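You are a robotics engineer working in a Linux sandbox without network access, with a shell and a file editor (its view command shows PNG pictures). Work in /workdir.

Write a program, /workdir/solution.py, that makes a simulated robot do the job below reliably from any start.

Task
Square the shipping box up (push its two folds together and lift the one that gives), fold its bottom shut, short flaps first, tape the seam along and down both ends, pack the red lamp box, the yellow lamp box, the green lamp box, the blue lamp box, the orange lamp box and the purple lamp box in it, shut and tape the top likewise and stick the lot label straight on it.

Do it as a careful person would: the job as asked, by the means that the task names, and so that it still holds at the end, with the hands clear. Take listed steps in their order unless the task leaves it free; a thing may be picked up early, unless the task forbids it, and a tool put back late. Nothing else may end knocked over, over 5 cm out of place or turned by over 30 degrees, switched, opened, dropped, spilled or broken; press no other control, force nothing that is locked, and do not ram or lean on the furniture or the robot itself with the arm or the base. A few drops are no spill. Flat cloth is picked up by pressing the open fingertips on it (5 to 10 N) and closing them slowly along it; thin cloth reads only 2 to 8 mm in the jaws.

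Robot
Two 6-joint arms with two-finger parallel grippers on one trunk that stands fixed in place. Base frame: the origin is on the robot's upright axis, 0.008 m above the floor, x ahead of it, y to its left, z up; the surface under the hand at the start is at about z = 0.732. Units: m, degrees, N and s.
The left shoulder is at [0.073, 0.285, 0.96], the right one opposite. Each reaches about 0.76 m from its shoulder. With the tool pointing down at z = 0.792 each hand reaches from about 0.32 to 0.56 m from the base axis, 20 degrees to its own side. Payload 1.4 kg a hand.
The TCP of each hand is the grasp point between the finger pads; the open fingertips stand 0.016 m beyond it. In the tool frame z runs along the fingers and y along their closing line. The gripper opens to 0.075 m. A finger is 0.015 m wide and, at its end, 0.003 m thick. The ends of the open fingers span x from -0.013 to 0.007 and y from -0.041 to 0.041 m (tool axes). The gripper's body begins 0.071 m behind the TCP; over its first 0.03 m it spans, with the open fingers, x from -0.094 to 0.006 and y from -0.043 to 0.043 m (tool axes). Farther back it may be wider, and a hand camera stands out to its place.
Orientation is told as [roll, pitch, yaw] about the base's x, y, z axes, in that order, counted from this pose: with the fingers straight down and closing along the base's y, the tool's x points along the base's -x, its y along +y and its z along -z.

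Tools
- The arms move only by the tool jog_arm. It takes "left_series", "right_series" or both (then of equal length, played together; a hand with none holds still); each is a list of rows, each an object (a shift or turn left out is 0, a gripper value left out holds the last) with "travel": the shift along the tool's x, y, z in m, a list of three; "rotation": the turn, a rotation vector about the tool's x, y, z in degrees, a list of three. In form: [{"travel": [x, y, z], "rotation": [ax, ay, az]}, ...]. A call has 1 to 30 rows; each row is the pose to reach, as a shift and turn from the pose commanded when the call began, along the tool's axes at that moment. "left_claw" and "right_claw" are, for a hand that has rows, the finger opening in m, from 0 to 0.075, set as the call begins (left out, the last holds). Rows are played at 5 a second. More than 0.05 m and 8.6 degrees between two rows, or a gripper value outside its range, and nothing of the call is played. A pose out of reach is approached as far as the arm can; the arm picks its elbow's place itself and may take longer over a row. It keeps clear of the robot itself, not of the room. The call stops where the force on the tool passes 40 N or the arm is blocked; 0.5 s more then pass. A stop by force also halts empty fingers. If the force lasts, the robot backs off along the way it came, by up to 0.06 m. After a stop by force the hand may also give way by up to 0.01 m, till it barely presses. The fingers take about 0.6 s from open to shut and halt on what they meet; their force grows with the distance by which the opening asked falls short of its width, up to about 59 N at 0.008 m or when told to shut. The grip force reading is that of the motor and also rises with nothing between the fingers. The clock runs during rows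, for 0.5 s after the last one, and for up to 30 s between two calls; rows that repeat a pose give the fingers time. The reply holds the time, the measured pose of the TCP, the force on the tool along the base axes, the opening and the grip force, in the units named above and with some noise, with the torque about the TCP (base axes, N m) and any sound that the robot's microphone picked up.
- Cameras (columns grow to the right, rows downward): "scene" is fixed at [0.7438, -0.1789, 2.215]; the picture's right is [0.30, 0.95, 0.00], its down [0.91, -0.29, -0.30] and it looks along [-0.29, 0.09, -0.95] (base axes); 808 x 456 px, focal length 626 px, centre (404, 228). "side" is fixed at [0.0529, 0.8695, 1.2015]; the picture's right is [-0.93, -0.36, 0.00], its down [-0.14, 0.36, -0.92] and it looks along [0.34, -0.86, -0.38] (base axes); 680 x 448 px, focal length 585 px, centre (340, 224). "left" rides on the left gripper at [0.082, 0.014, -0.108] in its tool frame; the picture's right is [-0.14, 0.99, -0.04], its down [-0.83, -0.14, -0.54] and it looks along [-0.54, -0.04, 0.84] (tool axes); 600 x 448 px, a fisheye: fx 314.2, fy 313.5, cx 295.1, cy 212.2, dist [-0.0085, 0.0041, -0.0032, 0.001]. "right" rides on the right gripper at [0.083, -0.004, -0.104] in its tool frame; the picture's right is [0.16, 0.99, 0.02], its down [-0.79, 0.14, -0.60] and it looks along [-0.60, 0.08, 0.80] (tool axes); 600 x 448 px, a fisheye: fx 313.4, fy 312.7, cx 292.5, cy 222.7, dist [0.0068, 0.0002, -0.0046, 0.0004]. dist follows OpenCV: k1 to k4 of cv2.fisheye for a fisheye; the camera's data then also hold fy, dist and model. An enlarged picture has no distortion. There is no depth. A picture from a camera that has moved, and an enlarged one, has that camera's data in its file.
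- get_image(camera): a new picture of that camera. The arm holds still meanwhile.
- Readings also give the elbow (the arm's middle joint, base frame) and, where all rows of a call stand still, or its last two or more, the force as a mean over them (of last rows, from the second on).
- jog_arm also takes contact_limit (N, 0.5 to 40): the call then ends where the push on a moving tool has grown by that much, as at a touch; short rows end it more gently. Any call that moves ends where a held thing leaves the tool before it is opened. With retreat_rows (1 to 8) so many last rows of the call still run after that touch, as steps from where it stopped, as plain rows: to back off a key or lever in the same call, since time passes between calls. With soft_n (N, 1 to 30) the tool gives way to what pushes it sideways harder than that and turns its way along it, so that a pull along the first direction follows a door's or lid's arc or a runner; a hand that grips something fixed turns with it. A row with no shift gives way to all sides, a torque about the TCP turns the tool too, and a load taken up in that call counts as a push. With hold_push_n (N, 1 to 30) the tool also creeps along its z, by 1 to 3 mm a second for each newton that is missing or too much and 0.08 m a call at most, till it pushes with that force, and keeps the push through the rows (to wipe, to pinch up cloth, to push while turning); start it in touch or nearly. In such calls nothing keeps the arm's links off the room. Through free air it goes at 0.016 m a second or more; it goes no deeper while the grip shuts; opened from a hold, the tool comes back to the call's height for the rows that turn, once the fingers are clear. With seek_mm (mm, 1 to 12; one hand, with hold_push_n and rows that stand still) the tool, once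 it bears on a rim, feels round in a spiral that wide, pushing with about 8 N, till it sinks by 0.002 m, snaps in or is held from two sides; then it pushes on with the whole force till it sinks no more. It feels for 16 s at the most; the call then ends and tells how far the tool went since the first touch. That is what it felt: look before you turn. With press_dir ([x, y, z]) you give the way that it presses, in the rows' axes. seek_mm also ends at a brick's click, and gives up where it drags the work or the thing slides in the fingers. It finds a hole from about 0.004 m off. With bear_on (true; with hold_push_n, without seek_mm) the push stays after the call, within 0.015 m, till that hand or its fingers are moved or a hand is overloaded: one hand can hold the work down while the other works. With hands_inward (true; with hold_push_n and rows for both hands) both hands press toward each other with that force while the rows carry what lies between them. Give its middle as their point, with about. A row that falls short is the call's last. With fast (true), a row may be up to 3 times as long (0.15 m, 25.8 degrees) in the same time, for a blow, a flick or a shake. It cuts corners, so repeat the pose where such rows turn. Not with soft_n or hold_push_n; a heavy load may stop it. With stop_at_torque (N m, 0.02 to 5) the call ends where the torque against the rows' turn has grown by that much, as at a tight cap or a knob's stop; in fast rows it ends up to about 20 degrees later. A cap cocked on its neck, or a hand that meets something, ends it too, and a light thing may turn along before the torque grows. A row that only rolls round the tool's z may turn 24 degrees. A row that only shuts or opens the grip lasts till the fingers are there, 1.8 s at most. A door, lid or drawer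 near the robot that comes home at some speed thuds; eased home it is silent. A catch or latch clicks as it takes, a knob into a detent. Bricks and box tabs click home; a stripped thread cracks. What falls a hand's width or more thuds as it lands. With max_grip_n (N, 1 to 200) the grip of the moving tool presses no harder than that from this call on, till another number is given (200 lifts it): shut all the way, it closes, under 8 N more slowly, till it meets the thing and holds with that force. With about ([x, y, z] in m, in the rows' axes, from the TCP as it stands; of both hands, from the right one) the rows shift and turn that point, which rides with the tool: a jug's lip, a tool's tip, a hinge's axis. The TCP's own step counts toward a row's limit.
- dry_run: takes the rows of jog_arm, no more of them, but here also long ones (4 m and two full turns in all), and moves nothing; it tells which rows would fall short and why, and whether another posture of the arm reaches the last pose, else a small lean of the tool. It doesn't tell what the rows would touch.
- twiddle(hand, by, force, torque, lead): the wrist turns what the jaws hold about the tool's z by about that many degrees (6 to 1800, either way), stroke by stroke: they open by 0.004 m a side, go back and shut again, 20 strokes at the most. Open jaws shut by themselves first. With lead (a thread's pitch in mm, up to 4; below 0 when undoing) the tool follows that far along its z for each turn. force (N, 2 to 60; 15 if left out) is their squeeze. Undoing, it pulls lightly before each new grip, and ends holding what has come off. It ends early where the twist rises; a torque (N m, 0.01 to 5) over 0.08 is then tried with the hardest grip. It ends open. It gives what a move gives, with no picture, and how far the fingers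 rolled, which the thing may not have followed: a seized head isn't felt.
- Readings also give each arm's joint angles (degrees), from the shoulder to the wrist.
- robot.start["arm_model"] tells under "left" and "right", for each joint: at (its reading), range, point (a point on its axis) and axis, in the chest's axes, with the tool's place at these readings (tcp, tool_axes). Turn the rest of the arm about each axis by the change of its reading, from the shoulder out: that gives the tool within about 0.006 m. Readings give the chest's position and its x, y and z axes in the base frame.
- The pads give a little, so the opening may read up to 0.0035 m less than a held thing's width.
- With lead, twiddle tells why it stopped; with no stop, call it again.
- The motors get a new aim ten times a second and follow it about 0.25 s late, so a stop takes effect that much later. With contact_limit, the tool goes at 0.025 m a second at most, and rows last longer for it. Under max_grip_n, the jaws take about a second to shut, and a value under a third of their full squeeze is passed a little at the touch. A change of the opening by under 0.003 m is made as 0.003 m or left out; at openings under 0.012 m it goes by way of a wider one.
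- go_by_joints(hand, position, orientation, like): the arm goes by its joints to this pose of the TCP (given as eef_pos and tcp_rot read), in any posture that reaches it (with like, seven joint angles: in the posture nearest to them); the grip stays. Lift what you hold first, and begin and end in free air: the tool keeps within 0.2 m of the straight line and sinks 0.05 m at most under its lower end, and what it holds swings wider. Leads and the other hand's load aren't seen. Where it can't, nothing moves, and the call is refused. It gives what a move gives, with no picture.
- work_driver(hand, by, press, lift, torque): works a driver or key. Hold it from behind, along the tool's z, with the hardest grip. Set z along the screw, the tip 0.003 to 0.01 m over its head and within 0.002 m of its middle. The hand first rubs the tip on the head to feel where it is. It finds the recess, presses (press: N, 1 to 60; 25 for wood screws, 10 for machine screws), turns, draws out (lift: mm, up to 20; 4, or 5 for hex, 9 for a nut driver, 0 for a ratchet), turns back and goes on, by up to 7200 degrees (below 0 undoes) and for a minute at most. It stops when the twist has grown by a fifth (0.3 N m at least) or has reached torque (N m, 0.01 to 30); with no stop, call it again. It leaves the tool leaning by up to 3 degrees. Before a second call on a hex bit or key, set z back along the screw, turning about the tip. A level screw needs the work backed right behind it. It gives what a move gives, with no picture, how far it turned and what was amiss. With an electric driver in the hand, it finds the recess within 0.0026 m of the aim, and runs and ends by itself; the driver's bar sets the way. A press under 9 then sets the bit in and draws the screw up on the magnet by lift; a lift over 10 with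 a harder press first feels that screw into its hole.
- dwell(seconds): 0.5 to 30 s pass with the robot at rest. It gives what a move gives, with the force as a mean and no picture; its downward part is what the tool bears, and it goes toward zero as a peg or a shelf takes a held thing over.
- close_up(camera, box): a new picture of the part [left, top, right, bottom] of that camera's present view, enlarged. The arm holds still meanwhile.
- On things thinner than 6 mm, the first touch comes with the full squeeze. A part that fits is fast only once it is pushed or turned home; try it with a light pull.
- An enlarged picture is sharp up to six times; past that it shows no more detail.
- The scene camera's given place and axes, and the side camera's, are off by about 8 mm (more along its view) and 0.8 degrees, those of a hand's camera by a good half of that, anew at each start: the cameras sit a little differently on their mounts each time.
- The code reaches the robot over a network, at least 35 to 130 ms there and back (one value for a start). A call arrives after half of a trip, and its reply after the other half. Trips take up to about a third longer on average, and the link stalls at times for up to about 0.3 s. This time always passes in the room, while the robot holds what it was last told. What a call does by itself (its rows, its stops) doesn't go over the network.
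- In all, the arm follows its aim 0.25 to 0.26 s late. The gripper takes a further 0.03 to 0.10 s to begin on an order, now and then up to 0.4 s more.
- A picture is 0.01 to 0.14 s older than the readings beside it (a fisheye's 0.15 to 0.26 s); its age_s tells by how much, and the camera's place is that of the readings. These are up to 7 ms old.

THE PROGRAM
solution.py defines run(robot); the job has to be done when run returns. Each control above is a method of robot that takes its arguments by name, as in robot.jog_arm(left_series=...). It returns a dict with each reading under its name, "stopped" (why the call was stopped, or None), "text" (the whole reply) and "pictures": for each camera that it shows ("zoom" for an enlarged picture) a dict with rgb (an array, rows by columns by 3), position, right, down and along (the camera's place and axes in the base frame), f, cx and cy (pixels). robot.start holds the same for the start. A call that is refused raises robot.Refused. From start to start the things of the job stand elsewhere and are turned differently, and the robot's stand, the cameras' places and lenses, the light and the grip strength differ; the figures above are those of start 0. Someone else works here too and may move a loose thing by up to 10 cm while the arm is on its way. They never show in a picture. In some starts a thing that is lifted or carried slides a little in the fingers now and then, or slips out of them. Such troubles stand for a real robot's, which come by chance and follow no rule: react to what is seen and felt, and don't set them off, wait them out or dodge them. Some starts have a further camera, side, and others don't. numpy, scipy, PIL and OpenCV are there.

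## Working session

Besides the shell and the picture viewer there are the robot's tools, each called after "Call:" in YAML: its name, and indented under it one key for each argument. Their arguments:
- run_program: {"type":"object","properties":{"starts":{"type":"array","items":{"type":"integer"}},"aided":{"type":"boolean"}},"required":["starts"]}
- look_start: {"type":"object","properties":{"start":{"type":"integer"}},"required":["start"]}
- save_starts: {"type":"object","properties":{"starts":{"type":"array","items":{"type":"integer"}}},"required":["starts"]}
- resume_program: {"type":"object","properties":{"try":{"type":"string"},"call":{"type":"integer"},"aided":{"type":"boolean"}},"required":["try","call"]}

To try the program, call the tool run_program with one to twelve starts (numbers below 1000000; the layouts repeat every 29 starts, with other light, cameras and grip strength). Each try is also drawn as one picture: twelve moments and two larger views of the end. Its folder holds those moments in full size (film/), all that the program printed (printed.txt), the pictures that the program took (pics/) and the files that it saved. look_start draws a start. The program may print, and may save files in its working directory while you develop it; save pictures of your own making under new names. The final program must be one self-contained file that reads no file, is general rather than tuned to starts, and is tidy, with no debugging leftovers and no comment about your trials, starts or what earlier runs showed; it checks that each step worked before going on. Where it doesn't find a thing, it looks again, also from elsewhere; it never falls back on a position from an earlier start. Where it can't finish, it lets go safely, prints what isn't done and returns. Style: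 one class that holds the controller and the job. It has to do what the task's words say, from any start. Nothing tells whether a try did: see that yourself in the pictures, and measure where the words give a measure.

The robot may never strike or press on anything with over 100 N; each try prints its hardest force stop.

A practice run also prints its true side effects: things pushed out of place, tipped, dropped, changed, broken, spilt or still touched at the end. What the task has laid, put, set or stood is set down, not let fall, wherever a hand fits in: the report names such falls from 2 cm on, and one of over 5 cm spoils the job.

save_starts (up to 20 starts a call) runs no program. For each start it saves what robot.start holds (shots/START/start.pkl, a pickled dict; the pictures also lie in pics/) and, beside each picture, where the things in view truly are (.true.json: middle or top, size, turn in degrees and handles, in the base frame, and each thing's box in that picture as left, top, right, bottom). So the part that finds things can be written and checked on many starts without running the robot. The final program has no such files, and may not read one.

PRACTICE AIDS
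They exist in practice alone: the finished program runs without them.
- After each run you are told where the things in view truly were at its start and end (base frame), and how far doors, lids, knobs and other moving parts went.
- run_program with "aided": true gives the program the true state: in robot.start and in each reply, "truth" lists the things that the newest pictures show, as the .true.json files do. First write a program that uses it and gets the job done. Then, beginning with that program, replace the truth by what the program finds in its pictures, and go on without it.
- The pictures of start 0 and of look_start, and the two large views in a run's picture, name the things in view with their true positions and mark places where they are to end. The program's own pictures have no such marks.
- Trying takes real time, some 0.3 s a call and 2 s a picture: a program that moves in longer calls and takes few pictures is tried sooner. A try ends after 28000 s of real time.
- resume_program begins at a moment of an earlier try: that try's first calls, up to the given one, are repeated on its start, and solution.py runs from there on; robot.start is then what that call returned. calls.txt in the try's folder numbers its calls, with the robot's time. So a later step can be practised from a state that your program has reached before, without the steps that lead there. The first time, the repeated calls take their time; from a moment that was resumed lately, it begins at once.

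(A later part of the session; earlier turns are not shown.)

```bash
cd /workdir && ls && wc -l src/*.py && cat src/00_head.py src/10_kin.py
```

```text
cal
dev
exp
pics
py
runs
shots
solution.py
src
start0
tools
view
  177 src/00_head.py
  192 src/10_kin.py
  163 src/20_motion.py
  209 src/30_vision.py
   65 src/35_shapes.py
   86 src/38_calib.py
  178 src/40_survey.py
   94 src/50_gun.py
  170 src/55_square.py
  116 src/60_flaps.py
    9 src/90_job.py
    3 src/99_end.py
 1462 total
"""Erects, packs, tapes and labels a shipping box with two soft arms.

Units are m, degrees and N. A hand's pose is that of the point between its fingertips.
The box's axes are u (along the seam, to the robot's right), a (across it, away from
the robot) and up.
"""
import itertools
from collections import namedtuple
from functools import partial
from types import SimpleNamespace

import cv2
import numpy as np
from scipy.optimize import differential_evolution, least_squares
from scipy.spatial.transform import Rotation

Aim = namedtuple("Aim", "p R force moment")
Block = namedtuple("Block", "centre R half")
Flap = namedtuple("Flap", "crease outward along slope skew")

X, Y, Z = np.eye(3)
ZERO = np.zeros(3)
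HANDS = ("left", "right")
OTHER = {"left": "right", "right": "left"}
SIDE = {"left": 1, "right": -1}

# The robot.
JOINTS = [0, 1, 3, 4, 5, 6]
STIFFNESS = np.array([80, 80, 80, 10, 10, 10])  # N m per radian
SAG = np.array([[0, 0.26, 0, 0, 0, 0], [0, 0.15, 0.15, 0, 0, 0], [0, 0.04, 0.04, 0.4, 0, 0]])  # under each level link
DOWN = np.diag([-1.0, 1.0, -1.0])
TIP = 0.016
OPEN = 0.075
FINGER_TAPER = 13
BENT_ELBOW = 24
MAP_CORNER, MAP_CELL = np.array([0, -1]), 0.005

# The things.
LENGTH, WIDTH, HEIGHT, FLAP, BOARD = 0.22, 0.15, 0.111, 0.075, 0.004
ON_FLAPS, ON_BOTTOM = 0.1875, 0.115  # the height of its rim
FOLDS = np.array([[-LENGTH / 2 - 0.001, 0], [LENGTH / 2 + WIDTH + 0.002, 0]])
LAMP_SIDE, LAMP_HEIGHT = 0.046, 0.085
HUES = {"red": 0, "yellow": 51, "green": 133, "blue": 220, "orange": 27, "purple": 267}
LABEL, FEEDER = np.array([0.06, 0.09, 0]), np.array([0.12, 0.118, 0.075])
PAPER = np.array([1.08, 1.14, 1.3])  # its colour against that of the card
GUN_HALF, GUN_WEIGHT, GUN_CENTRE = 0.029, 4, np.array([0.05, 0.01, 0])
HANDLE = Block(np.array([-0.064, 0, 0]), np.eye(3), np.array([0.064, 0.011, 0.016]))
HUB, ROLLER = np.array([0.059, 0.029, 0]), np.array([0.166, -0.037, 0])


def vec(*values):
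    return np.array(values, float)


def unit(v):
    return v / np.linalg.norm(v, axis=-1, keepdims=True)


def mix(angle, first, second):
    """The direction that lies angle degrees from first toward second."""
    return np.cos(np.radians(angle)) * first + np.sin(np.radians(angle)) * second


def spin(rotation_vector):
    return Rotation.from_rotvec(np.array(rotation_vector, float), degrees=True).as_matrix()


def unspin(R):
    return Rotation.from_matrix(R).as_rotvec(degrees=True)


def frame(z, y):
    """Axes with this z and a y as near to the given one as can be."""
    z = unit(z)
    y = unit(y - z * (y @ z))
    return np.stack([np.cross(y, z), y, z], 1)


def wrap(angle, period=360):
    return (angle + period / 2) % period - period / 2


def heading(v):
    return np.degrees(np.arctan2(v[1], v[0]))


def angle_about(first, second, axis):
    return np.degrees(np.arctan2(np.cross(first, second) @ axis, first @ second))


def aim(p, R, force=ZERO, at=None):
    """A pose of a hand, with the force that it exerts at its tip or at another point."""
    return Aim(p, R, force, ZERO if at is None else np.cross(at - p, force))


def shifted(goal, by):
    """An aim that lies by this much from another, without its force."""
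    return aim(goal.p + by, goal.R)


def alike(first, second):
    return np.linalg.norm(first.p - second.p) < 0.015 and np.linalg.norm(unspin(first.R @ second.R.T)) < 12


def title(name):
    return name + " lamp box" * (name in HUES)


def corners(block):
    signs = np.array(list(itertools.product((-1, 1), repeat=3)))
    return block.centre + signs * block.half @ block.R.T


def rod(start, end, radius):
    """Balls (x, y, z, radius) that fill a rod."""
    count = int(np.ceil(np.linalg.norm(np.subtract(end, start)) / max(0.012, radius))) + 1
    return np.c_[np.linspace(start, end, count), np.full(count, radius)]


def wire(blocks):
    """Small balls along the edges of blocks."""
    balls = []
    for block in blocks:
        ticks = [np.linspace(-1, 1, int(half / 0.012) + 2) if half > 0.003 else [0] for half in block.half]
        points = np.array([point for point in itertools.product(*ticks)
                           if sum(abs(t) == 1 or len(line) == 1 for t, line in zip(point, ticks)) > 1])
        balls.append(np.c_[block.centre + points * block.half @ block.R.T, np.full(len(points), 0.002)])
    return np.vstack(balls)


def block_gap(balls, block):
    """The least distance from a block of each set of balls."""
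    over = np.abs((balls[..., :3] - block.centre) @ block.R) - block.half
    outside = np.linalg.norm(np.maximum(over, 0), axis=-1)
    return (outside + np.minimum(over.max(-1), 0) - balls[..., 3]).min(-1)


def ball_gap(balls, others):
    """The least distance from the other balls of each set of balls."""
    p, o = balls[..., :3], others[:, :3]
    squares = (p * p).sum(-1)[..., None] + (o * o).sum(-1) - 2 * p @ o.T
    return (np.sqrt(np.maximum(squares, 0)) - balls[..., 3:] - others[:, 3]).min((-1, -2))


class BoxPacker:
    """The controller and the job."""

    def __init__(self, robot):
        self.robot = robot
        self.reply = robot.start
        self.random = np.random.default_rng(0)
        self.arms = {hand: self.read_arm(hand) for hand in HANDS}
        for hand, arm in self.arms.items():
            model = robot.start["arm_model"][hand]
            axes = np.array(model["tool_axes"]).T
            tip = np.add(model["tcp"], robot.start["chest position"]) + TIP * axes[:, 2]
            arm.zero = arm.sign * (self.joints_for(hand, tip, axes)[0] - np.array(model["at"])[JOINTS])
            self.take_measured_as_commanded(hand)
        self.lenses = dict(robot.start["pictures"])
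        self.camera_errors = {camera: np.zeros(6) for camera in self.lenses}
        self.mounts = {camera: self.mount_of(camera, picture) for camera, picture in self.lenses.items()}
        self.card = {}
        self.heard = []
        self.table = 0.74
        self.clutter = []
        self.inland = None
        self.places = {}
        self.rim = ON_FLAPS
        self.flaps = 0, 0, 0, 0
        self.gun_hold = None
        self.obstacles = {
            "robot": [Block(vec(0.02, 0, 0.84), np.eye(3), vec(0.135, 0.455, 0.035)),
                      Block(vec(-0.05, 0, 1.3), np.eye(3), vec(0.05, 0.05, 0.45))],
            "room": [Block(vec(0.8, 0, 0.42), np.eye(3), vec(0.6, 1, 0.42)),
                     Block(vec(1.1, 0, 0.5), np.eye(3), vec(0.5, 1, 0.5)),
                     Block(vec(0, -1.12, 1), np.eye(3), vec(2, 0.5, 1))]}

    # ------------------------------------------------------------------ the arms' geometry

    def read_arm(self, hand):
        """Link lengths and joint ranges from the robot's own model of an arm."""
        model = self.robot.start["arm_model"][hand]
        chest = np.array(self.robot.start["chest position"])
        points, axes = np.array(model["point"])[JOINTS] + chest, unit(np.array(model["axis"])[JOINTS])
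        tool = np.array(model["tool_axes"]).T
        wrist = points[5] + axes[5] * ((points[4] - points[5]) @ axes[5])
        links = np.diff([*points[1:4], wrist], axis=0)
        low, high = np.array(model["range"], float)[JOINTS].T
        low[2] = BENT_ELBOW
        return SimpleNamespace(
            base=vec(*points[0, :2], points[1, 2]), shoulder=np.linalg.norm((points[1] - points[0])[:2]),
            links=np.linalg.norm(np.cross(links, axes[1]), axis=1),
            wrist=tool.T @ (wrist - chest - model["tcp"]) - TIP * Z, low=low + 1.5, high=high - 1.5,
            sign=np.sign([axes[0, 2], 1, 1, 1, axes[4] @ np.cross(axes[1], links[2]), axes[5] @ tool[:, 2]]),
            zero=np.zeros(6), offsets=np.zeros(6), shift=ZERO, claw=OPEN, load=None)

    def chain(self, hand, q):
        """Joint points, joint axes, tip and tool axes at the joint angles q (one posture or many)."""
        arm = self.arms[hand]
        g = np.moveaxis(arm.zero + arm.sign * q, -1, 0)[..., None]
        out, across = mix(g[0], X, Y), mix(g[0], Y, -X)
        points = [arm.base + 0 * out, arm.base + arm.shoulder * out]
        for length, pitch in zip(arm.links, np.cumsum(g[1:4], axis=0)):
            along = mix(pitch, out, -Z)
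            points.append(points[-1] + length * along)
        fifth = np.cross(across, along)
        z = mix(g[4], along, np.cross(fifth, along))
        x = mix(g[5], fifth, np.cross(z, fifth))
        R = np.stack([x, np.cross(z, x), z], -1)
        axes = np.stack([Z + 0 * out, across, across, across, fifth, z], -2) * arm.sign[:, None]
        return np.stack(points + points[-1:], -2), axes, points[-1] - R @ arm.wrist, R

    def joints_for(self, hand, p, R):
        """The joint angles at which a pose is read, and the room left to the joints' ends."""
        arm = self.arms[hand]
        wrist = p + R @ arm.wrist - arm.base
        azimuth = heading(wrist)
        out, across, z = mix(azimuth, X, Y), mix(azimuth, Y, -X), R[:, 2]
        along = unit(z - across * (z @ across))
        fifth = np.cross(across, along)
        upper, fore, last = arm.links
        reach = wrist - last * along - arm.shoulder * out
        span = np.linalg.norm(reach)
        rise = heading((reach @ out, reach[2]))
        first, second = (np.degrees(np.arccos(np.clip((a * a + span * span - b * b) / (2 * a * span), -1, 1)))
                         for a, b in ((upper, fore), (fore, upper)))
        pitches = np.diff([0, -rise - first, second - rise, heading((along @ out, -along[2]))])
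        g = vec(azimuth, *pitches, angle_about(along, z, fifth), angle_about(fifth, R[:, 0], z))
        middle = (arm.low + arm.high) / 2
        q = middle + wrap(arm.sign * (g - arm.zero) - middle)
        return q, min((q - arm.low).min(), (arm.high - q).min()) + 500 * min(0, upper + fore - span)

    def errors(self, hand, q):
        """How far the joints truly stand from their readings: by their zero errors and by sagging."""
        arm = self.arms[hand]
        pitches = np.cumsum((arm.zero + arm.sign * q)[..., 1:4], -1)
        return arm.offsets + np.cos(np.radians(pitches)) @ SAG

    def posture(self, hand, pose):
        """Like joints_for, for a pose that the hand is truly to take."""
        arm = self.arms[hand]
        q, room = self.joints_for(hand, pose[0] - arm.shift, pose[1])
        beyond = room - min((q - arm.low).min(), (arm.high - q).min())
        q = q - self.errors(hand, q)
        return q, min((q - arm.low).min(), (arm.high - q).min()) + beyond

    def pose_at(self, hand, q):
        """Where the hand truly is when its joints read q."""
        arm = self.arms[hand]
        p, R = self.chain(hand, q + self.errors(hand, q))[2:]
        return aim(p + arm.shift, R)

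    def read_pose(self, hand):
        R = Rotation.from_euler("xyz", self.reply[hand + "_tcp_rot"], degrees=True).as_matrix() @ DOWN
        return self.reply[hand + "_eef_pos"] + TIP * R[:, 2], R

    def joints(self, hand):
        return self.joints_for(hand, *self.read_pose(hand))[0]

    def pose(self, hand):
        return self.pose_at(hand, self.joints(hand))

    def opening(self, hand):
        return self.reply[hand + "_gripper_width"]

    def give(self, hand, q, goal):
        """How far the soft joints give under the aim's force and the hand's load."""
        points, axes, p, R = self.chain(hand, q + self.arms[hand].offsets)
        moments = np.cross(p - points, goal.force) + goal.moment
        load = self.arms[hand].load
        if load:
            moments += np.cross(p + R @ load.centre - points, load.weight * Z)
        return np.degrees((axes * moments).sum(1) / STIFFNESS)

    def command(self, hand, goal):
        """The joint command for an aim. Out of reach, the tool leans to keep its tip in place."""
        arm = self.arms[hand]
        q, _ = self.posture(hand, goal)
        give = self.give(hand, q, goal)
        low, high = np.maximum(arm.low, arm.low - give), np.minimum(arm.high, arm.high - give)
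        if (q < low).any() or (q > high).any():
            def miss(trial):
                pose = self.pose_at(hand, trial)
                return np.r_[1000 * (pose.p - goal.p), 0.25 * unspin(pose.R @ goal.R.T)]
            q = least_squares(miss, np.clip(q, low + 0.1, high - 0.1), bounds=(low, high), max_nfev=25).x
        return np.clip(q + self.give(hand, q, goal), arm.low, arm.high)

    def room(self, hand, goal):
        """The degrees left to the joints' ends at an aim."""
        arm = self.arms[hand]
        q, room = self.posture(hand, goal)
        q = q + self.give(hand, q, goal)
        return min(room, (q - arm.low).min(), (arm.high - q).min())

    def leaned(self, hand, goal, axis, angles):
        """The aim with the tool turned about an axis by the first of these angles that leaves the joints room."""
        best, most = goal, -np.inf
        for angle in angles:
            trial = goal._replace(R=spin(angle * axis) @ goal.R)
            room = self.room(hand, trial)
            if room > most:
                best, most = trial, room
            if room > 9:
                break
        return best

    def balls(self, hand, q, claw=None, loaded=True):
        """Balls that fill an arm, its hand and what that holds (one posture or many)."""
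        arm = self.arms[hand]
        half = (arm.claw if claw is None else claw) / 2
        parts = [rod((-0.044, 0, -0.186), (-0.044, 0, -0.116), 0.031), [(0.088, 0, -0.129, 0.022)],
                 rod((-0.02, 0, -0.141), (0.07, 0, -0.131), 0.008)]
        parts += [rod((x, -0.033, -0.096), (x, 0.033, -0.096), 0.011) for x in (-0.004, -0.044, -0.084)]
        for side in (-1, 1):
            outline = vec((0.003, half + 0.02, -0.082), (0.003, half + 0.0015, -0.002),
                          (-0.006, half + 0.0015, -0.002), (-0.048, half + 0.008, -0.053),
                          (-0.092, half + 0.012, -0.075), (0.003, half + 0.02, -0.082)) * (1, side, 1)
            parts += [rod(start, end, 0.0025)[1:] for start, end in zip(outline, outline[1:])]
        parts = np.vstack(parts + ([arm.load.balls] if arm.load and loaded else []))
        points, axes, p, R = self.chain(hand, q + arm.offsets)
        shoulder, elbow, forearm, wrist = (points[..., i, :] for i in range(1, 5))
        crook = elbow + 0.05 * np.cross(unit(forearm - elbow), axes[..., 1, :])
        motor = wrist + 0.055 * np.cross(unit(wrist - forearm), axes[..., 1, :])
        links = np.concatenate([[shoulder - 0.05 * Z], np.linspace(shoulder, elbow, 7), np.linspace(crook, forearm, 7),
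                                np.linspace(wrist, motor, 3)])
        centres = np.concatenate([np.moveaxis(links, 0, -2), p[..., None, :] + parts[:, :3] @ np.swapaxes(R, -1, -2)], -2)
        radii = np.r_[[0.045] * 8, [0.04] * 7, [0.037] * 3, parts[:, 3]]
        return np.concatenate([centres + arm.shift, np.broadcast_to(radii, centres.shape[:-1])[..., None]], -1)

    @staticmethod
    def on_map(field, points):
        cells = np.clip(np.round((points[..., :2] - MAP_CORNER) / MAP_CELL).astype(int), 0, np.array(field.shape) - 1)
        return field[cells[..., 0], cells[..., 1]]

    def gap(self, balls, ignore=()):
        """How far sets of balls keep from the obstacles."""
        gaps = [block_gap(balls, block) for name, blocks in self.obstacles.items() if name not in ignore
                for block in blocks]
        for field, height in self.clutter:
            above = np.maximum(balls[..., 2] - self.table - height, 0)
            gaps.append((np.hypot(self.on_map(field, balls), above) - balls[..., 3]).min(-1))
        return np.min(gaps, 0)

    def clearance(self, hand, q, ignore=(), claw=None, touch=()):
        """How far postures keep from the obstacles, from the arm itself and from the space that the other arm needs.

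        The fingers and what they hold may touch the obstacles named in touch.
        """
        balls = self.balls(hand, q, claw)
        apart = np.linalg.norm(balls[..., :8, None, :3] - balls[..., None, 18::2, :3], axis=-1)
        gaps = [self.gap(balls[..., 2:, :], (*ignore, *touch)),
                (apart - balls[..., :8, 3:] - balls[..., None, 18::2, 3]).min((-1, -2))]
        body = balls[..., balls.reshape(-1, *balls.shape[-2:])[0, :, 3] > 0.005, :]
        gaps += [block_gap(body, block) for name in touch for block in self.obstacles[name]]
        if "arm" not in ignore:
            gaps.append(ball_gap(balls, self.balls(OTHER[hand], self.arms[OTHER[hand]].commanded)) - 0.02)
        return np.min(gaps, 0)

    def ease(self, hand, aims, ignore=(), claw=None, touch=("table",)):
        """How well a hand can take these aims: 1 with room to spare, below 0 where it can't."""
        room = min(self.room(hand, goal) for goal in aims)
        if room < -15:
            return room / 5
        gap = self.clearance(hand, np.array([self.posture(hand, goal)[0] for goal in aims]), ignore, claw, touch).min()
        return min(1, room / 8) / 2 + min(1, gap / 0.015) / 2 + min(0, room / 8, gap / 0.008)

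    def ease_of_both(self, steps, ignore):
        return min(self.ease(hand, [aims[hand] for aims in steps], ("arm", *ignore), 0) for hand in HANDS)
```

```bash
cd /workdir && cat src/20_motion.py src/60_flaps.py src/90_job.py src/99_end.py
```

```text
    # ------------------------------------------------------------------ moving

    def call(self, tool, **arguments):
        reply = getattr(self.robot, tool)(**arguments)
        if "left_eef_pos" in reply:
            self.reply = reply
        self.heard += str(reply.get("heard", "")).replace(",", " ").split()
        return reply

    def take_measured_as_commanded(self, hand):
        arm = self.arms[hand]
        arm.commanded, arm.goal, arm.in_step = self.joints(hand), self.pose(hand), False

    def play(self, rows, claws=None, **options):
        """Plays joint commands, as many for one hand as for the other."""
        rows = {hand: np.vstack([self.arms[hand].commanded, q]) for hand, q in rows.items()}
        pieces = 1
        for hand, q in rows.items():
            p, R = self.chain(hand, np.linspace(q[:-1], q[1:], 11))[2:]
            shifts = np.linalg.norm(np.diff(p, axis=0), axis=2)
            turns = np.degrees(np.linalg.norm(np.diff(R, axis=0), axis=(2, 3))) / np.sqrt(2)
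            pieces = np.maximum(pieces, np.ceil(10 * np.maximum(shifts / 0.045, turns / 8).max(0)))
            self.arms[hand].claw = (claws or {}).get(hand, self.arms[hand].claw)
        rows = {hand: np.vstack([np.linspace(a, b, int(n) + 1)[1:] for a, b, n in zip(q, q[1:], pieces)])
                for hand, q in rows.items()}
        done = 0
        while done < pieces.sum():
            arguments = {hand + "_claw": float(claw) for hand, claw in (claws or {}).items()}
            for hand, q in rows.items():
                arm = self.arms[hand]
                origin, axes = self.chain(hand, arm.commanded)[2:]
                p, R = self.chain(hand, q[done:done + 30])[2:]
                travels = (p - TIP * R[:, :, 2] - origin) @ axes + TIP * Z
                arguments[hand + "_series"] = [{"travel": travel.tolist(), "rotation": turn.tolist()}
                                               for travel, turn in zip(travels, unspin(axes.T @ R))]
                arm.commanded = q[done:done + 30][-1]
            reply = self.call("jog_arm", **arguments, **options)
            stopped = reply["stopped"] or ("out of reach" if "out of reach" in reply["text"] else None)
            if stopped:
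                self.call("dwell", seconds=0.8)
                for hand in HANDS:
                    self.take_measured_as_commanded(hand)
                if "held thing" not in stopped:
                    raise RuntimeError("a move was cut short: " + stopped)
                done += int(stopped.split()[3]) - 1 if stopped.split()[3].isdigit() else 29
                return self.play({hand: q[min(done, len(q) - 1):] for hand, q in rows.items()}, claws, **options)
            done += 30

    def between(self, ways, step, turn, starts=None):
        """Aims at most a step and a turn apart, on straight lines through each hand's aims."""
        last = dict(starts or {hand: self.arms[hand].goal for hand in ways})
        rows = {hand: [] for hand in ways}
        for goals in zip(*ways.values()):
            turns = [unspin(goal.R @ last[hand].R.T) for hand, goal in zip(ways, goals)]
            count = max(max(np.linalg.norm(goal.p - last[hand].p) / step, np.linalg.norm(by) / turn)
                        for hand, goal, by in zip(ways, goals, turns))
            for hand, goal, by in zip(ways, goals, turns):
                start, last[hand] = last[hand], goal
                for share in np.linspace(0, 1, max(1, int(np.ceil(count - 1e-6))) + 1)[1:]:
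                    blend = Aim(*(a + share * (b - a) for a, b in zip(start, goal)))
                    rows[hand].append(blend._replace(R=spin(share * by) @ start.R))
        return rows

    def move(self, ways, step=0.015, turn=6, claws=None):
        """Moves one hand or both on straight lines through lists of aims."""
        rows = self.between(ways, step, turn)
        self.play({hand: [self.command(hand, row) for row in rows[hand]] for hand in ways}, claws)
        for hand, way in ways.items():
            self.arms[hand].goal = way[-1]

    def move_both(self, steps, step=0.01, turn=4):
        self.move({hand: [aims[hand] for aims in steps] for hand in HANDS}, step, turn)

    def grip(self, hand, claw, force=200):
        goal = self.arms[hand].goal
        self.play({hand: [self.command(hand, goal)] * 3}, {hand: claw}, max_grip_n=force)
        self.arms[hand].goal = goal

    def route(self, hand, start, end, margin=0.02):
        """Postures that lead clear of everything from start to end."""
        arm = self.arms[hand]
        ends = np.array([start, end])
        tips, slack = self.pose_at(hand, ends).p, self.clearance(hand, ends) - 0.002

        def free(a, b):
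            q = np.linspace(a, b, int(np.abs(b - a).max() / 3) + 3)
            away = np.linalg.norm(self.pose_at(hand, q).p[:, None] - tips, axis=2)
            return (self.clearance(hand, q) >= np.minimum(margin, (slack + 0.15 * away).min(1))).all()

        if free(start, end):
            return [end]
        for lift in (0.05, 0.1, 0.16):
            raised = [self.command(hand, shifted(self.pose_at(hand, q), (tips[:, 2].max() + lift - tip[2]) * Z))
                      for q, tip in zip(ends, tips)]
            if free(start, raised[0]) and free(*raised) and free(raised[1], end):
                return [*raised, end]
        for spread in (15, 30, 45):
            vias = start + self.random.random((300, 1)) * (end - start) + self.random.normal(0, spread, (300, 6))
            vias = np.clip(vias, arm.low + 3, arm.high - 3)
            vias = vias[(self.clearance(hand, vias) > margin) & self.faces_outward(hand, vias)]
            from_start, to_end = [], []
            for via in sorted(vias, key=lambda q: np.linalg.norm((ends - q) * (1, 1, 1, 1, 1, 0.3), axis=1).sum())[:40]:
                leaves, arrives = free(start, via), free(via, end)
                if leaves and arrives:
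                    return [via, end]
                from_start += [via] * int(leaves)
                to_end += [via] * int(arrives)
            for first, second in itertools.product(from_start[:5], to_end[:5]):
                if free(first, second):
                    return [first, second, end]
        if margin > 0.005:
            return self.route(hand, start, end, margin / 2)
        raise RuntimeError(f"the {hand} arm finds no clear way")

    def faces_outward(self, hand, q):
        """Whether the wrist lies well ahead of the arm's upright axis, where its posture is plain."""
        wrist = self.chain(hand, q)[0][..., 4, :] - self.arms[hand].base
        return (wrist * mix(q[..., :1], X, Y)).sum(-1) > 0.09

    def travel(self, hand, goal, claw=None):
        """Takes a hand through free air to an aim."""
        arm = self.arms[hand]
        if not arm.in_step:
            self.fall_in_step(hand)
        arm.claw = arm.claw if claw is None else claw
        end = self.command(hand, goal)
        sag = self.give(hand, end, goal)
        way = self.route(hand, self.joints(hand), end - sag)
        way = [np.clip(q + self.give(hand, q, goal), arm.low, arm.high) for q in way[:-1]] + [end]
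        self.play({hand: way}, None if claw is None else {hand: claw})
        arm.goal = goal
        if not arm.in_step:
            self.fall_in_step(hand)

    def fall_in_step(self, hand):
        """Rows count from the pose last commanded: after a stop, this makes that pose known again."""
        arm = self.arms[hand]
        q = np.clip(arm.commanded, arm.low, arm.high)
        p, R = self.chain(hand, q)[2:]
        try:
            reply = self.call("go_by_joints", hand=hand, position=(p - TIP * R[:, 2]).tolist(),
                              orientation=Rotation.from_matrix(R @ DOWN).as_euler("xyz", degrees=True).tolist(),
                              like=np.insert(q, 2, 0).tolist())
        except self.robot.Refused:
            return
        arm.commanded, arm.in_step = q, not reply["stopped"]

    def stand_back(self, hand, points=None):
        """Folds an arm away to where it hides the least of the table, or of these points, from the scene camera."""
        if points is None:
            points = self.patch(vec(0.5, 0, self.table), 0.22, 0.55, 0.055).reshape(-1, 3)
        eye = self.camera_pose("scene")[0]
        rays = unit(np.asarray(points) - eye)
        q = np.array([(SIDE[hand] * swing, lift, bend, nod, 90, 0) for swing in range(-30, 121, 15)
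                      for lift, bend, nod in ((-25, 110, 75), (-40, 112, 72), (-55, 108, 78))], float)
        q = q[self.clearance(hand, q) > 0.025]
        balls = self.balls(hand, q)
        misses = np.linalg.norm(np.cross(balls[:, :, None, :3] - eye, rays), axis=-1) - balls[:, :, 3:]
        hidden = (misses.min(1) < 0.02).mean(1)
        far = np.abs(q - self.joints(hand)).max(1)
        near = self.pose_at(hand, q).p[:, 1] * SIDE[hand] < 0.25
        self.travel(hand, self.pose_at(hand, q[np.argmin(hidden + 0.05 * near + far / 5000)]))

    # ------------------------------------------------------------------ shutting the flaps

    def on_box(self, goal, place=None):
        """An aim that is given from the middle of the box's rim, in the base frame."""
        place = self.places["box"] if place is None else place
        R = spin(place[2] * Z)
        return Aim(vec(*place[:2], self.table + self.rim) + R @ goal.p, *(R @ part for part in goal[1:]))

    def work(self, ways, step=0.01, turn=6):
        """Like move, for aims on the box."""
        self.move({hand: [self.on_box(goal) for goal in way] for hand, way in ways.items()}, step, turn)

    def check_aim(self, hand, within, trouble):
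        """A hand that misses what it is to press on, or that is caught, ends far off its aim."""
        miss = self.pose(hand).p - self.arms[hand].goal.p
        P("   miss", hand, (1000 * miss @ spin(self.places["box"][2] * Z)).round())
        self.peek(trouble, self.on_box(aim(ZERO, DOWN)).p, 0.12)
        if np.linalg.norm(miss) > within:
            raise RuntimeError(trouble)

    @staticmethod
    def slant(flap, slope, skew):
        """Tool axes with the side of the shut fingers sloping down over a flap, and skewed along its crease."""
        under = -mix(slope, Z, flap.outward)
        R = frame(mix(FINGER_TAPER, mix(skew, mix(slope, flap.outward, -Z), flap.along), under), under)
        return R if R[:, 0] @ flap.along < 0 else R @ spin(180 * Z)

    def on_edge(self, flap, angle, force, up=0):
        """A sloping finger that presses straight down on a flap's edge folds it without pushing the box away."""
        edge = flap.crease + FLAP * mix(angle, Z, -flap.outward) + up * Z
        tip = edge + 0.027 * mix(flap.slope, flap.outward, -Z) + 0.003 * mix(flap.slope, Z, flap.outward)
        return aim(tip, self.slant(flap, flap.slope, flap.skew), -force * mix(10, Z, flap.outward), edge)

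    def on_face(self, flap, angle, force, slope, skew, up=0):
        tip = flap.crease + 0.054 * mix(angle, Z, -flap.outward) + (BOARD + up) * Z
        return aim(tip, self.slant(flap, slope, skew), -force * Z)

    @staticmethod
    def bar(lean, force, along=0.02, up=0.002):
        """The right fingertips on the back flap. As they lean over, the fingers lie across the front flap too."""
        R, point = frame(mix(lean, -Z, Y), -X), vec(along, 0.022, up)
        return aim(point - 0.005 * R[:, 0], R, -force * Z, point)

    def flap_strokes(self):
        """The ways of the hands that shut the flaps."""
        def wing(tilt, point, part, force, at):
            R = spin(22 * X) @ frame(mix(tilt, -Z, -X), Y)
            return aim(point - R @ part, R, force, at)

        def on_left(angle, force, up=0):
            edge = vec(-0.112, 0, up - BOARD) + FLAP * mix(angle, Z, X)
            return wing(25, edge, (-0.026, 0, -0.022), -force * mix(10, Z, -X), edge)

        def on_both(up, tilt, force=0, at=0, aside=(0, 0)):
            return wing(tilt, vec(-0.055, -0.003, 0) + (*aside, up), (-0.008, 0, 0), -force * Z, vec(at, -0.005, up))

        right = Flap(vec(0.112, 0, -BOARD), X, Y, 25, 32)
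        back, front = Flap(vec(-0.068, 0.077, 0), Y, X, 20, 55), Flap(vec(-0.068, -0.077, 0), -Y, X, 25, 55)
        short = (0, 0, 0.04), (0, 0, 0.005), (5, 6.5), (15, 8.4), (30, 5.8), (45, 4.8), (61, 4.8)
        long = (0, 0, 0.04), (0, 0, 0.005), (5, 10), (15, 15), (30, 13), (47, 11)
        over = 108 if self.rim == ON_FLAPS else 100
        return SimpleNamespace(
            right=[self.on_edge(right, *step) for step in short]
            + [self.on_face(right, angle, 5, slope, 16) for angle, slope in ((78, 45), (92, 60), (over, 68))],
            off_right=[self.on_face(right, *step) for step in
                       ((75, 2, 68, 16), (55, 0, 65, 25), (45, 0, 60, 30, 0.01), (45, 0, 60, 35, 0.06))],
            left=[on_left(*step) for step in short]
            + [on_both(0.008, 27, 4, -0.055), on_both(-0.008, 32, 5.5, -0.04), on_both(-0.008, 41, 8, -0.012)],
            off_left=[on_both(0, 41), on_both(0.03, 41, aside=(0.012, -0.012)), on_both(0.1, 41, aside=(0.08, -0.035))],
            back=[self.on_edge(back, *step) for step in long],
            back_on=[self.on_edge(back, angle, 12) for angle in (50, 55, 62)],
            back_down=[self.on_edge(back, 72, 11), self.on_face(back, 85, 9, 35, 52), self.on_face(back, 92, 9, 48, 48)],
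            off_back=[self.on_face(back, 90, 0, 48, 48), self.on_face(back, 80, 0, 45, 50, 0.02), self.on_edge(back, 20, 0, 0.05)],
            hold=[self.bar(35, 0, 0.04, 0.1), self.bar(26, 0, up=0.04), self.bar(20, 0, up=0.004), self.bar(20, 11)],
            front=[self.on_edge(front, *step) for step in (*long, (65, 10))]
            + [self.on_face(front, 80, 9, 42, 52), self.on_face(front, 92, 9, 55, 48)],
            bar=[self.bar(lean, 11) for lean in (35, 50, 65, 80)],
            off_front=[self.on_face(front, angle, 0, 55, 48, up) for angle, up in ((90, 0), (80, 0.02), (80, 0.1))])

    def flaps_at(self, *angles):
        self.flaps = angles
        self.note("box", self.places["box"])

    def shut_flaps(self):
        """Folds the short flaps in and the long ones over them. The right hand stays on to hold these down."""
        strokes = self.flap_strokes()
        self.approach("box", lambda place: {"right": self.on_box(strokes.right[0], place)})
        self.work({"right": strokes.right})
        self.check_aim("right", 0.014, "the right flap doesn't fold")
        self.work({"right": strokes.off_right}, 0.015)
        self.flaps_at(0, 57, 0, 0)
        self.approach("box", lambda place: {"right": self.on_box(strokes.left[0], place)})
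        self.work({"right": strokes.left}, turn=4)
        self.check_aim("right", 0.014, "the left flap doesn't fold")
        self.flaps_at(0, 90, 0, 90)
        self.follow_box()
        self.travel("left", self.on_box(strokes.back[0]), 0)
        self.work({"left": strokes.back})
        self.check_aim("left", 0.02, "the back flap doesn't fold")
        self.work({"left": strokes.back_on, "right": strokes.off_left}, 0.015)
        self.work({"left": strokes.back_down}, 0.008)
        self.check_aim("left", 0.014, "the back flap doesn't go down")
        self.flaps_at(0, 90, 90, 90)
        self.follow_box()
        self.travel("right", self.on_box(strokes.hold[0]), 0.02)
        self.work({"right": strokes.hold}, 0.012)
        self.work({"left": strokes.off_back}, 0.015)
        self.check_aim("right", 0.014, "the back flap isn't held")
        self.travel("left", self.on_box(strokes.front[0]))
        self.work({"left": strokes.front})
        self.check_aim("left", 0.014, "the front flap doesn't fold")
        self.work({"right": strokes.bar}, 0.015)
        self.work({"left": strokes.off_front, "right": [self.bar(80, 17)] * 3}, 0.015)
        self.flaps_at(90, 90, 90, 90)
        self.check_aim("right", 0.014, "the long flaps aren't held")

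    # ------------------------------------------------------------------ the job

    def steps(self):
        return [("find the things", self.survey),
                ("lay the tape gun ready", lambda: self.shift_gun(self.parking_place(False))),
                ("square the box up", self.square_up),
                ("stand it on its head", self.stand_up),
                ("fold its bottom shut", self.shut_flaps)]


def run(robot):
    BoxPacker(robot).run()
```

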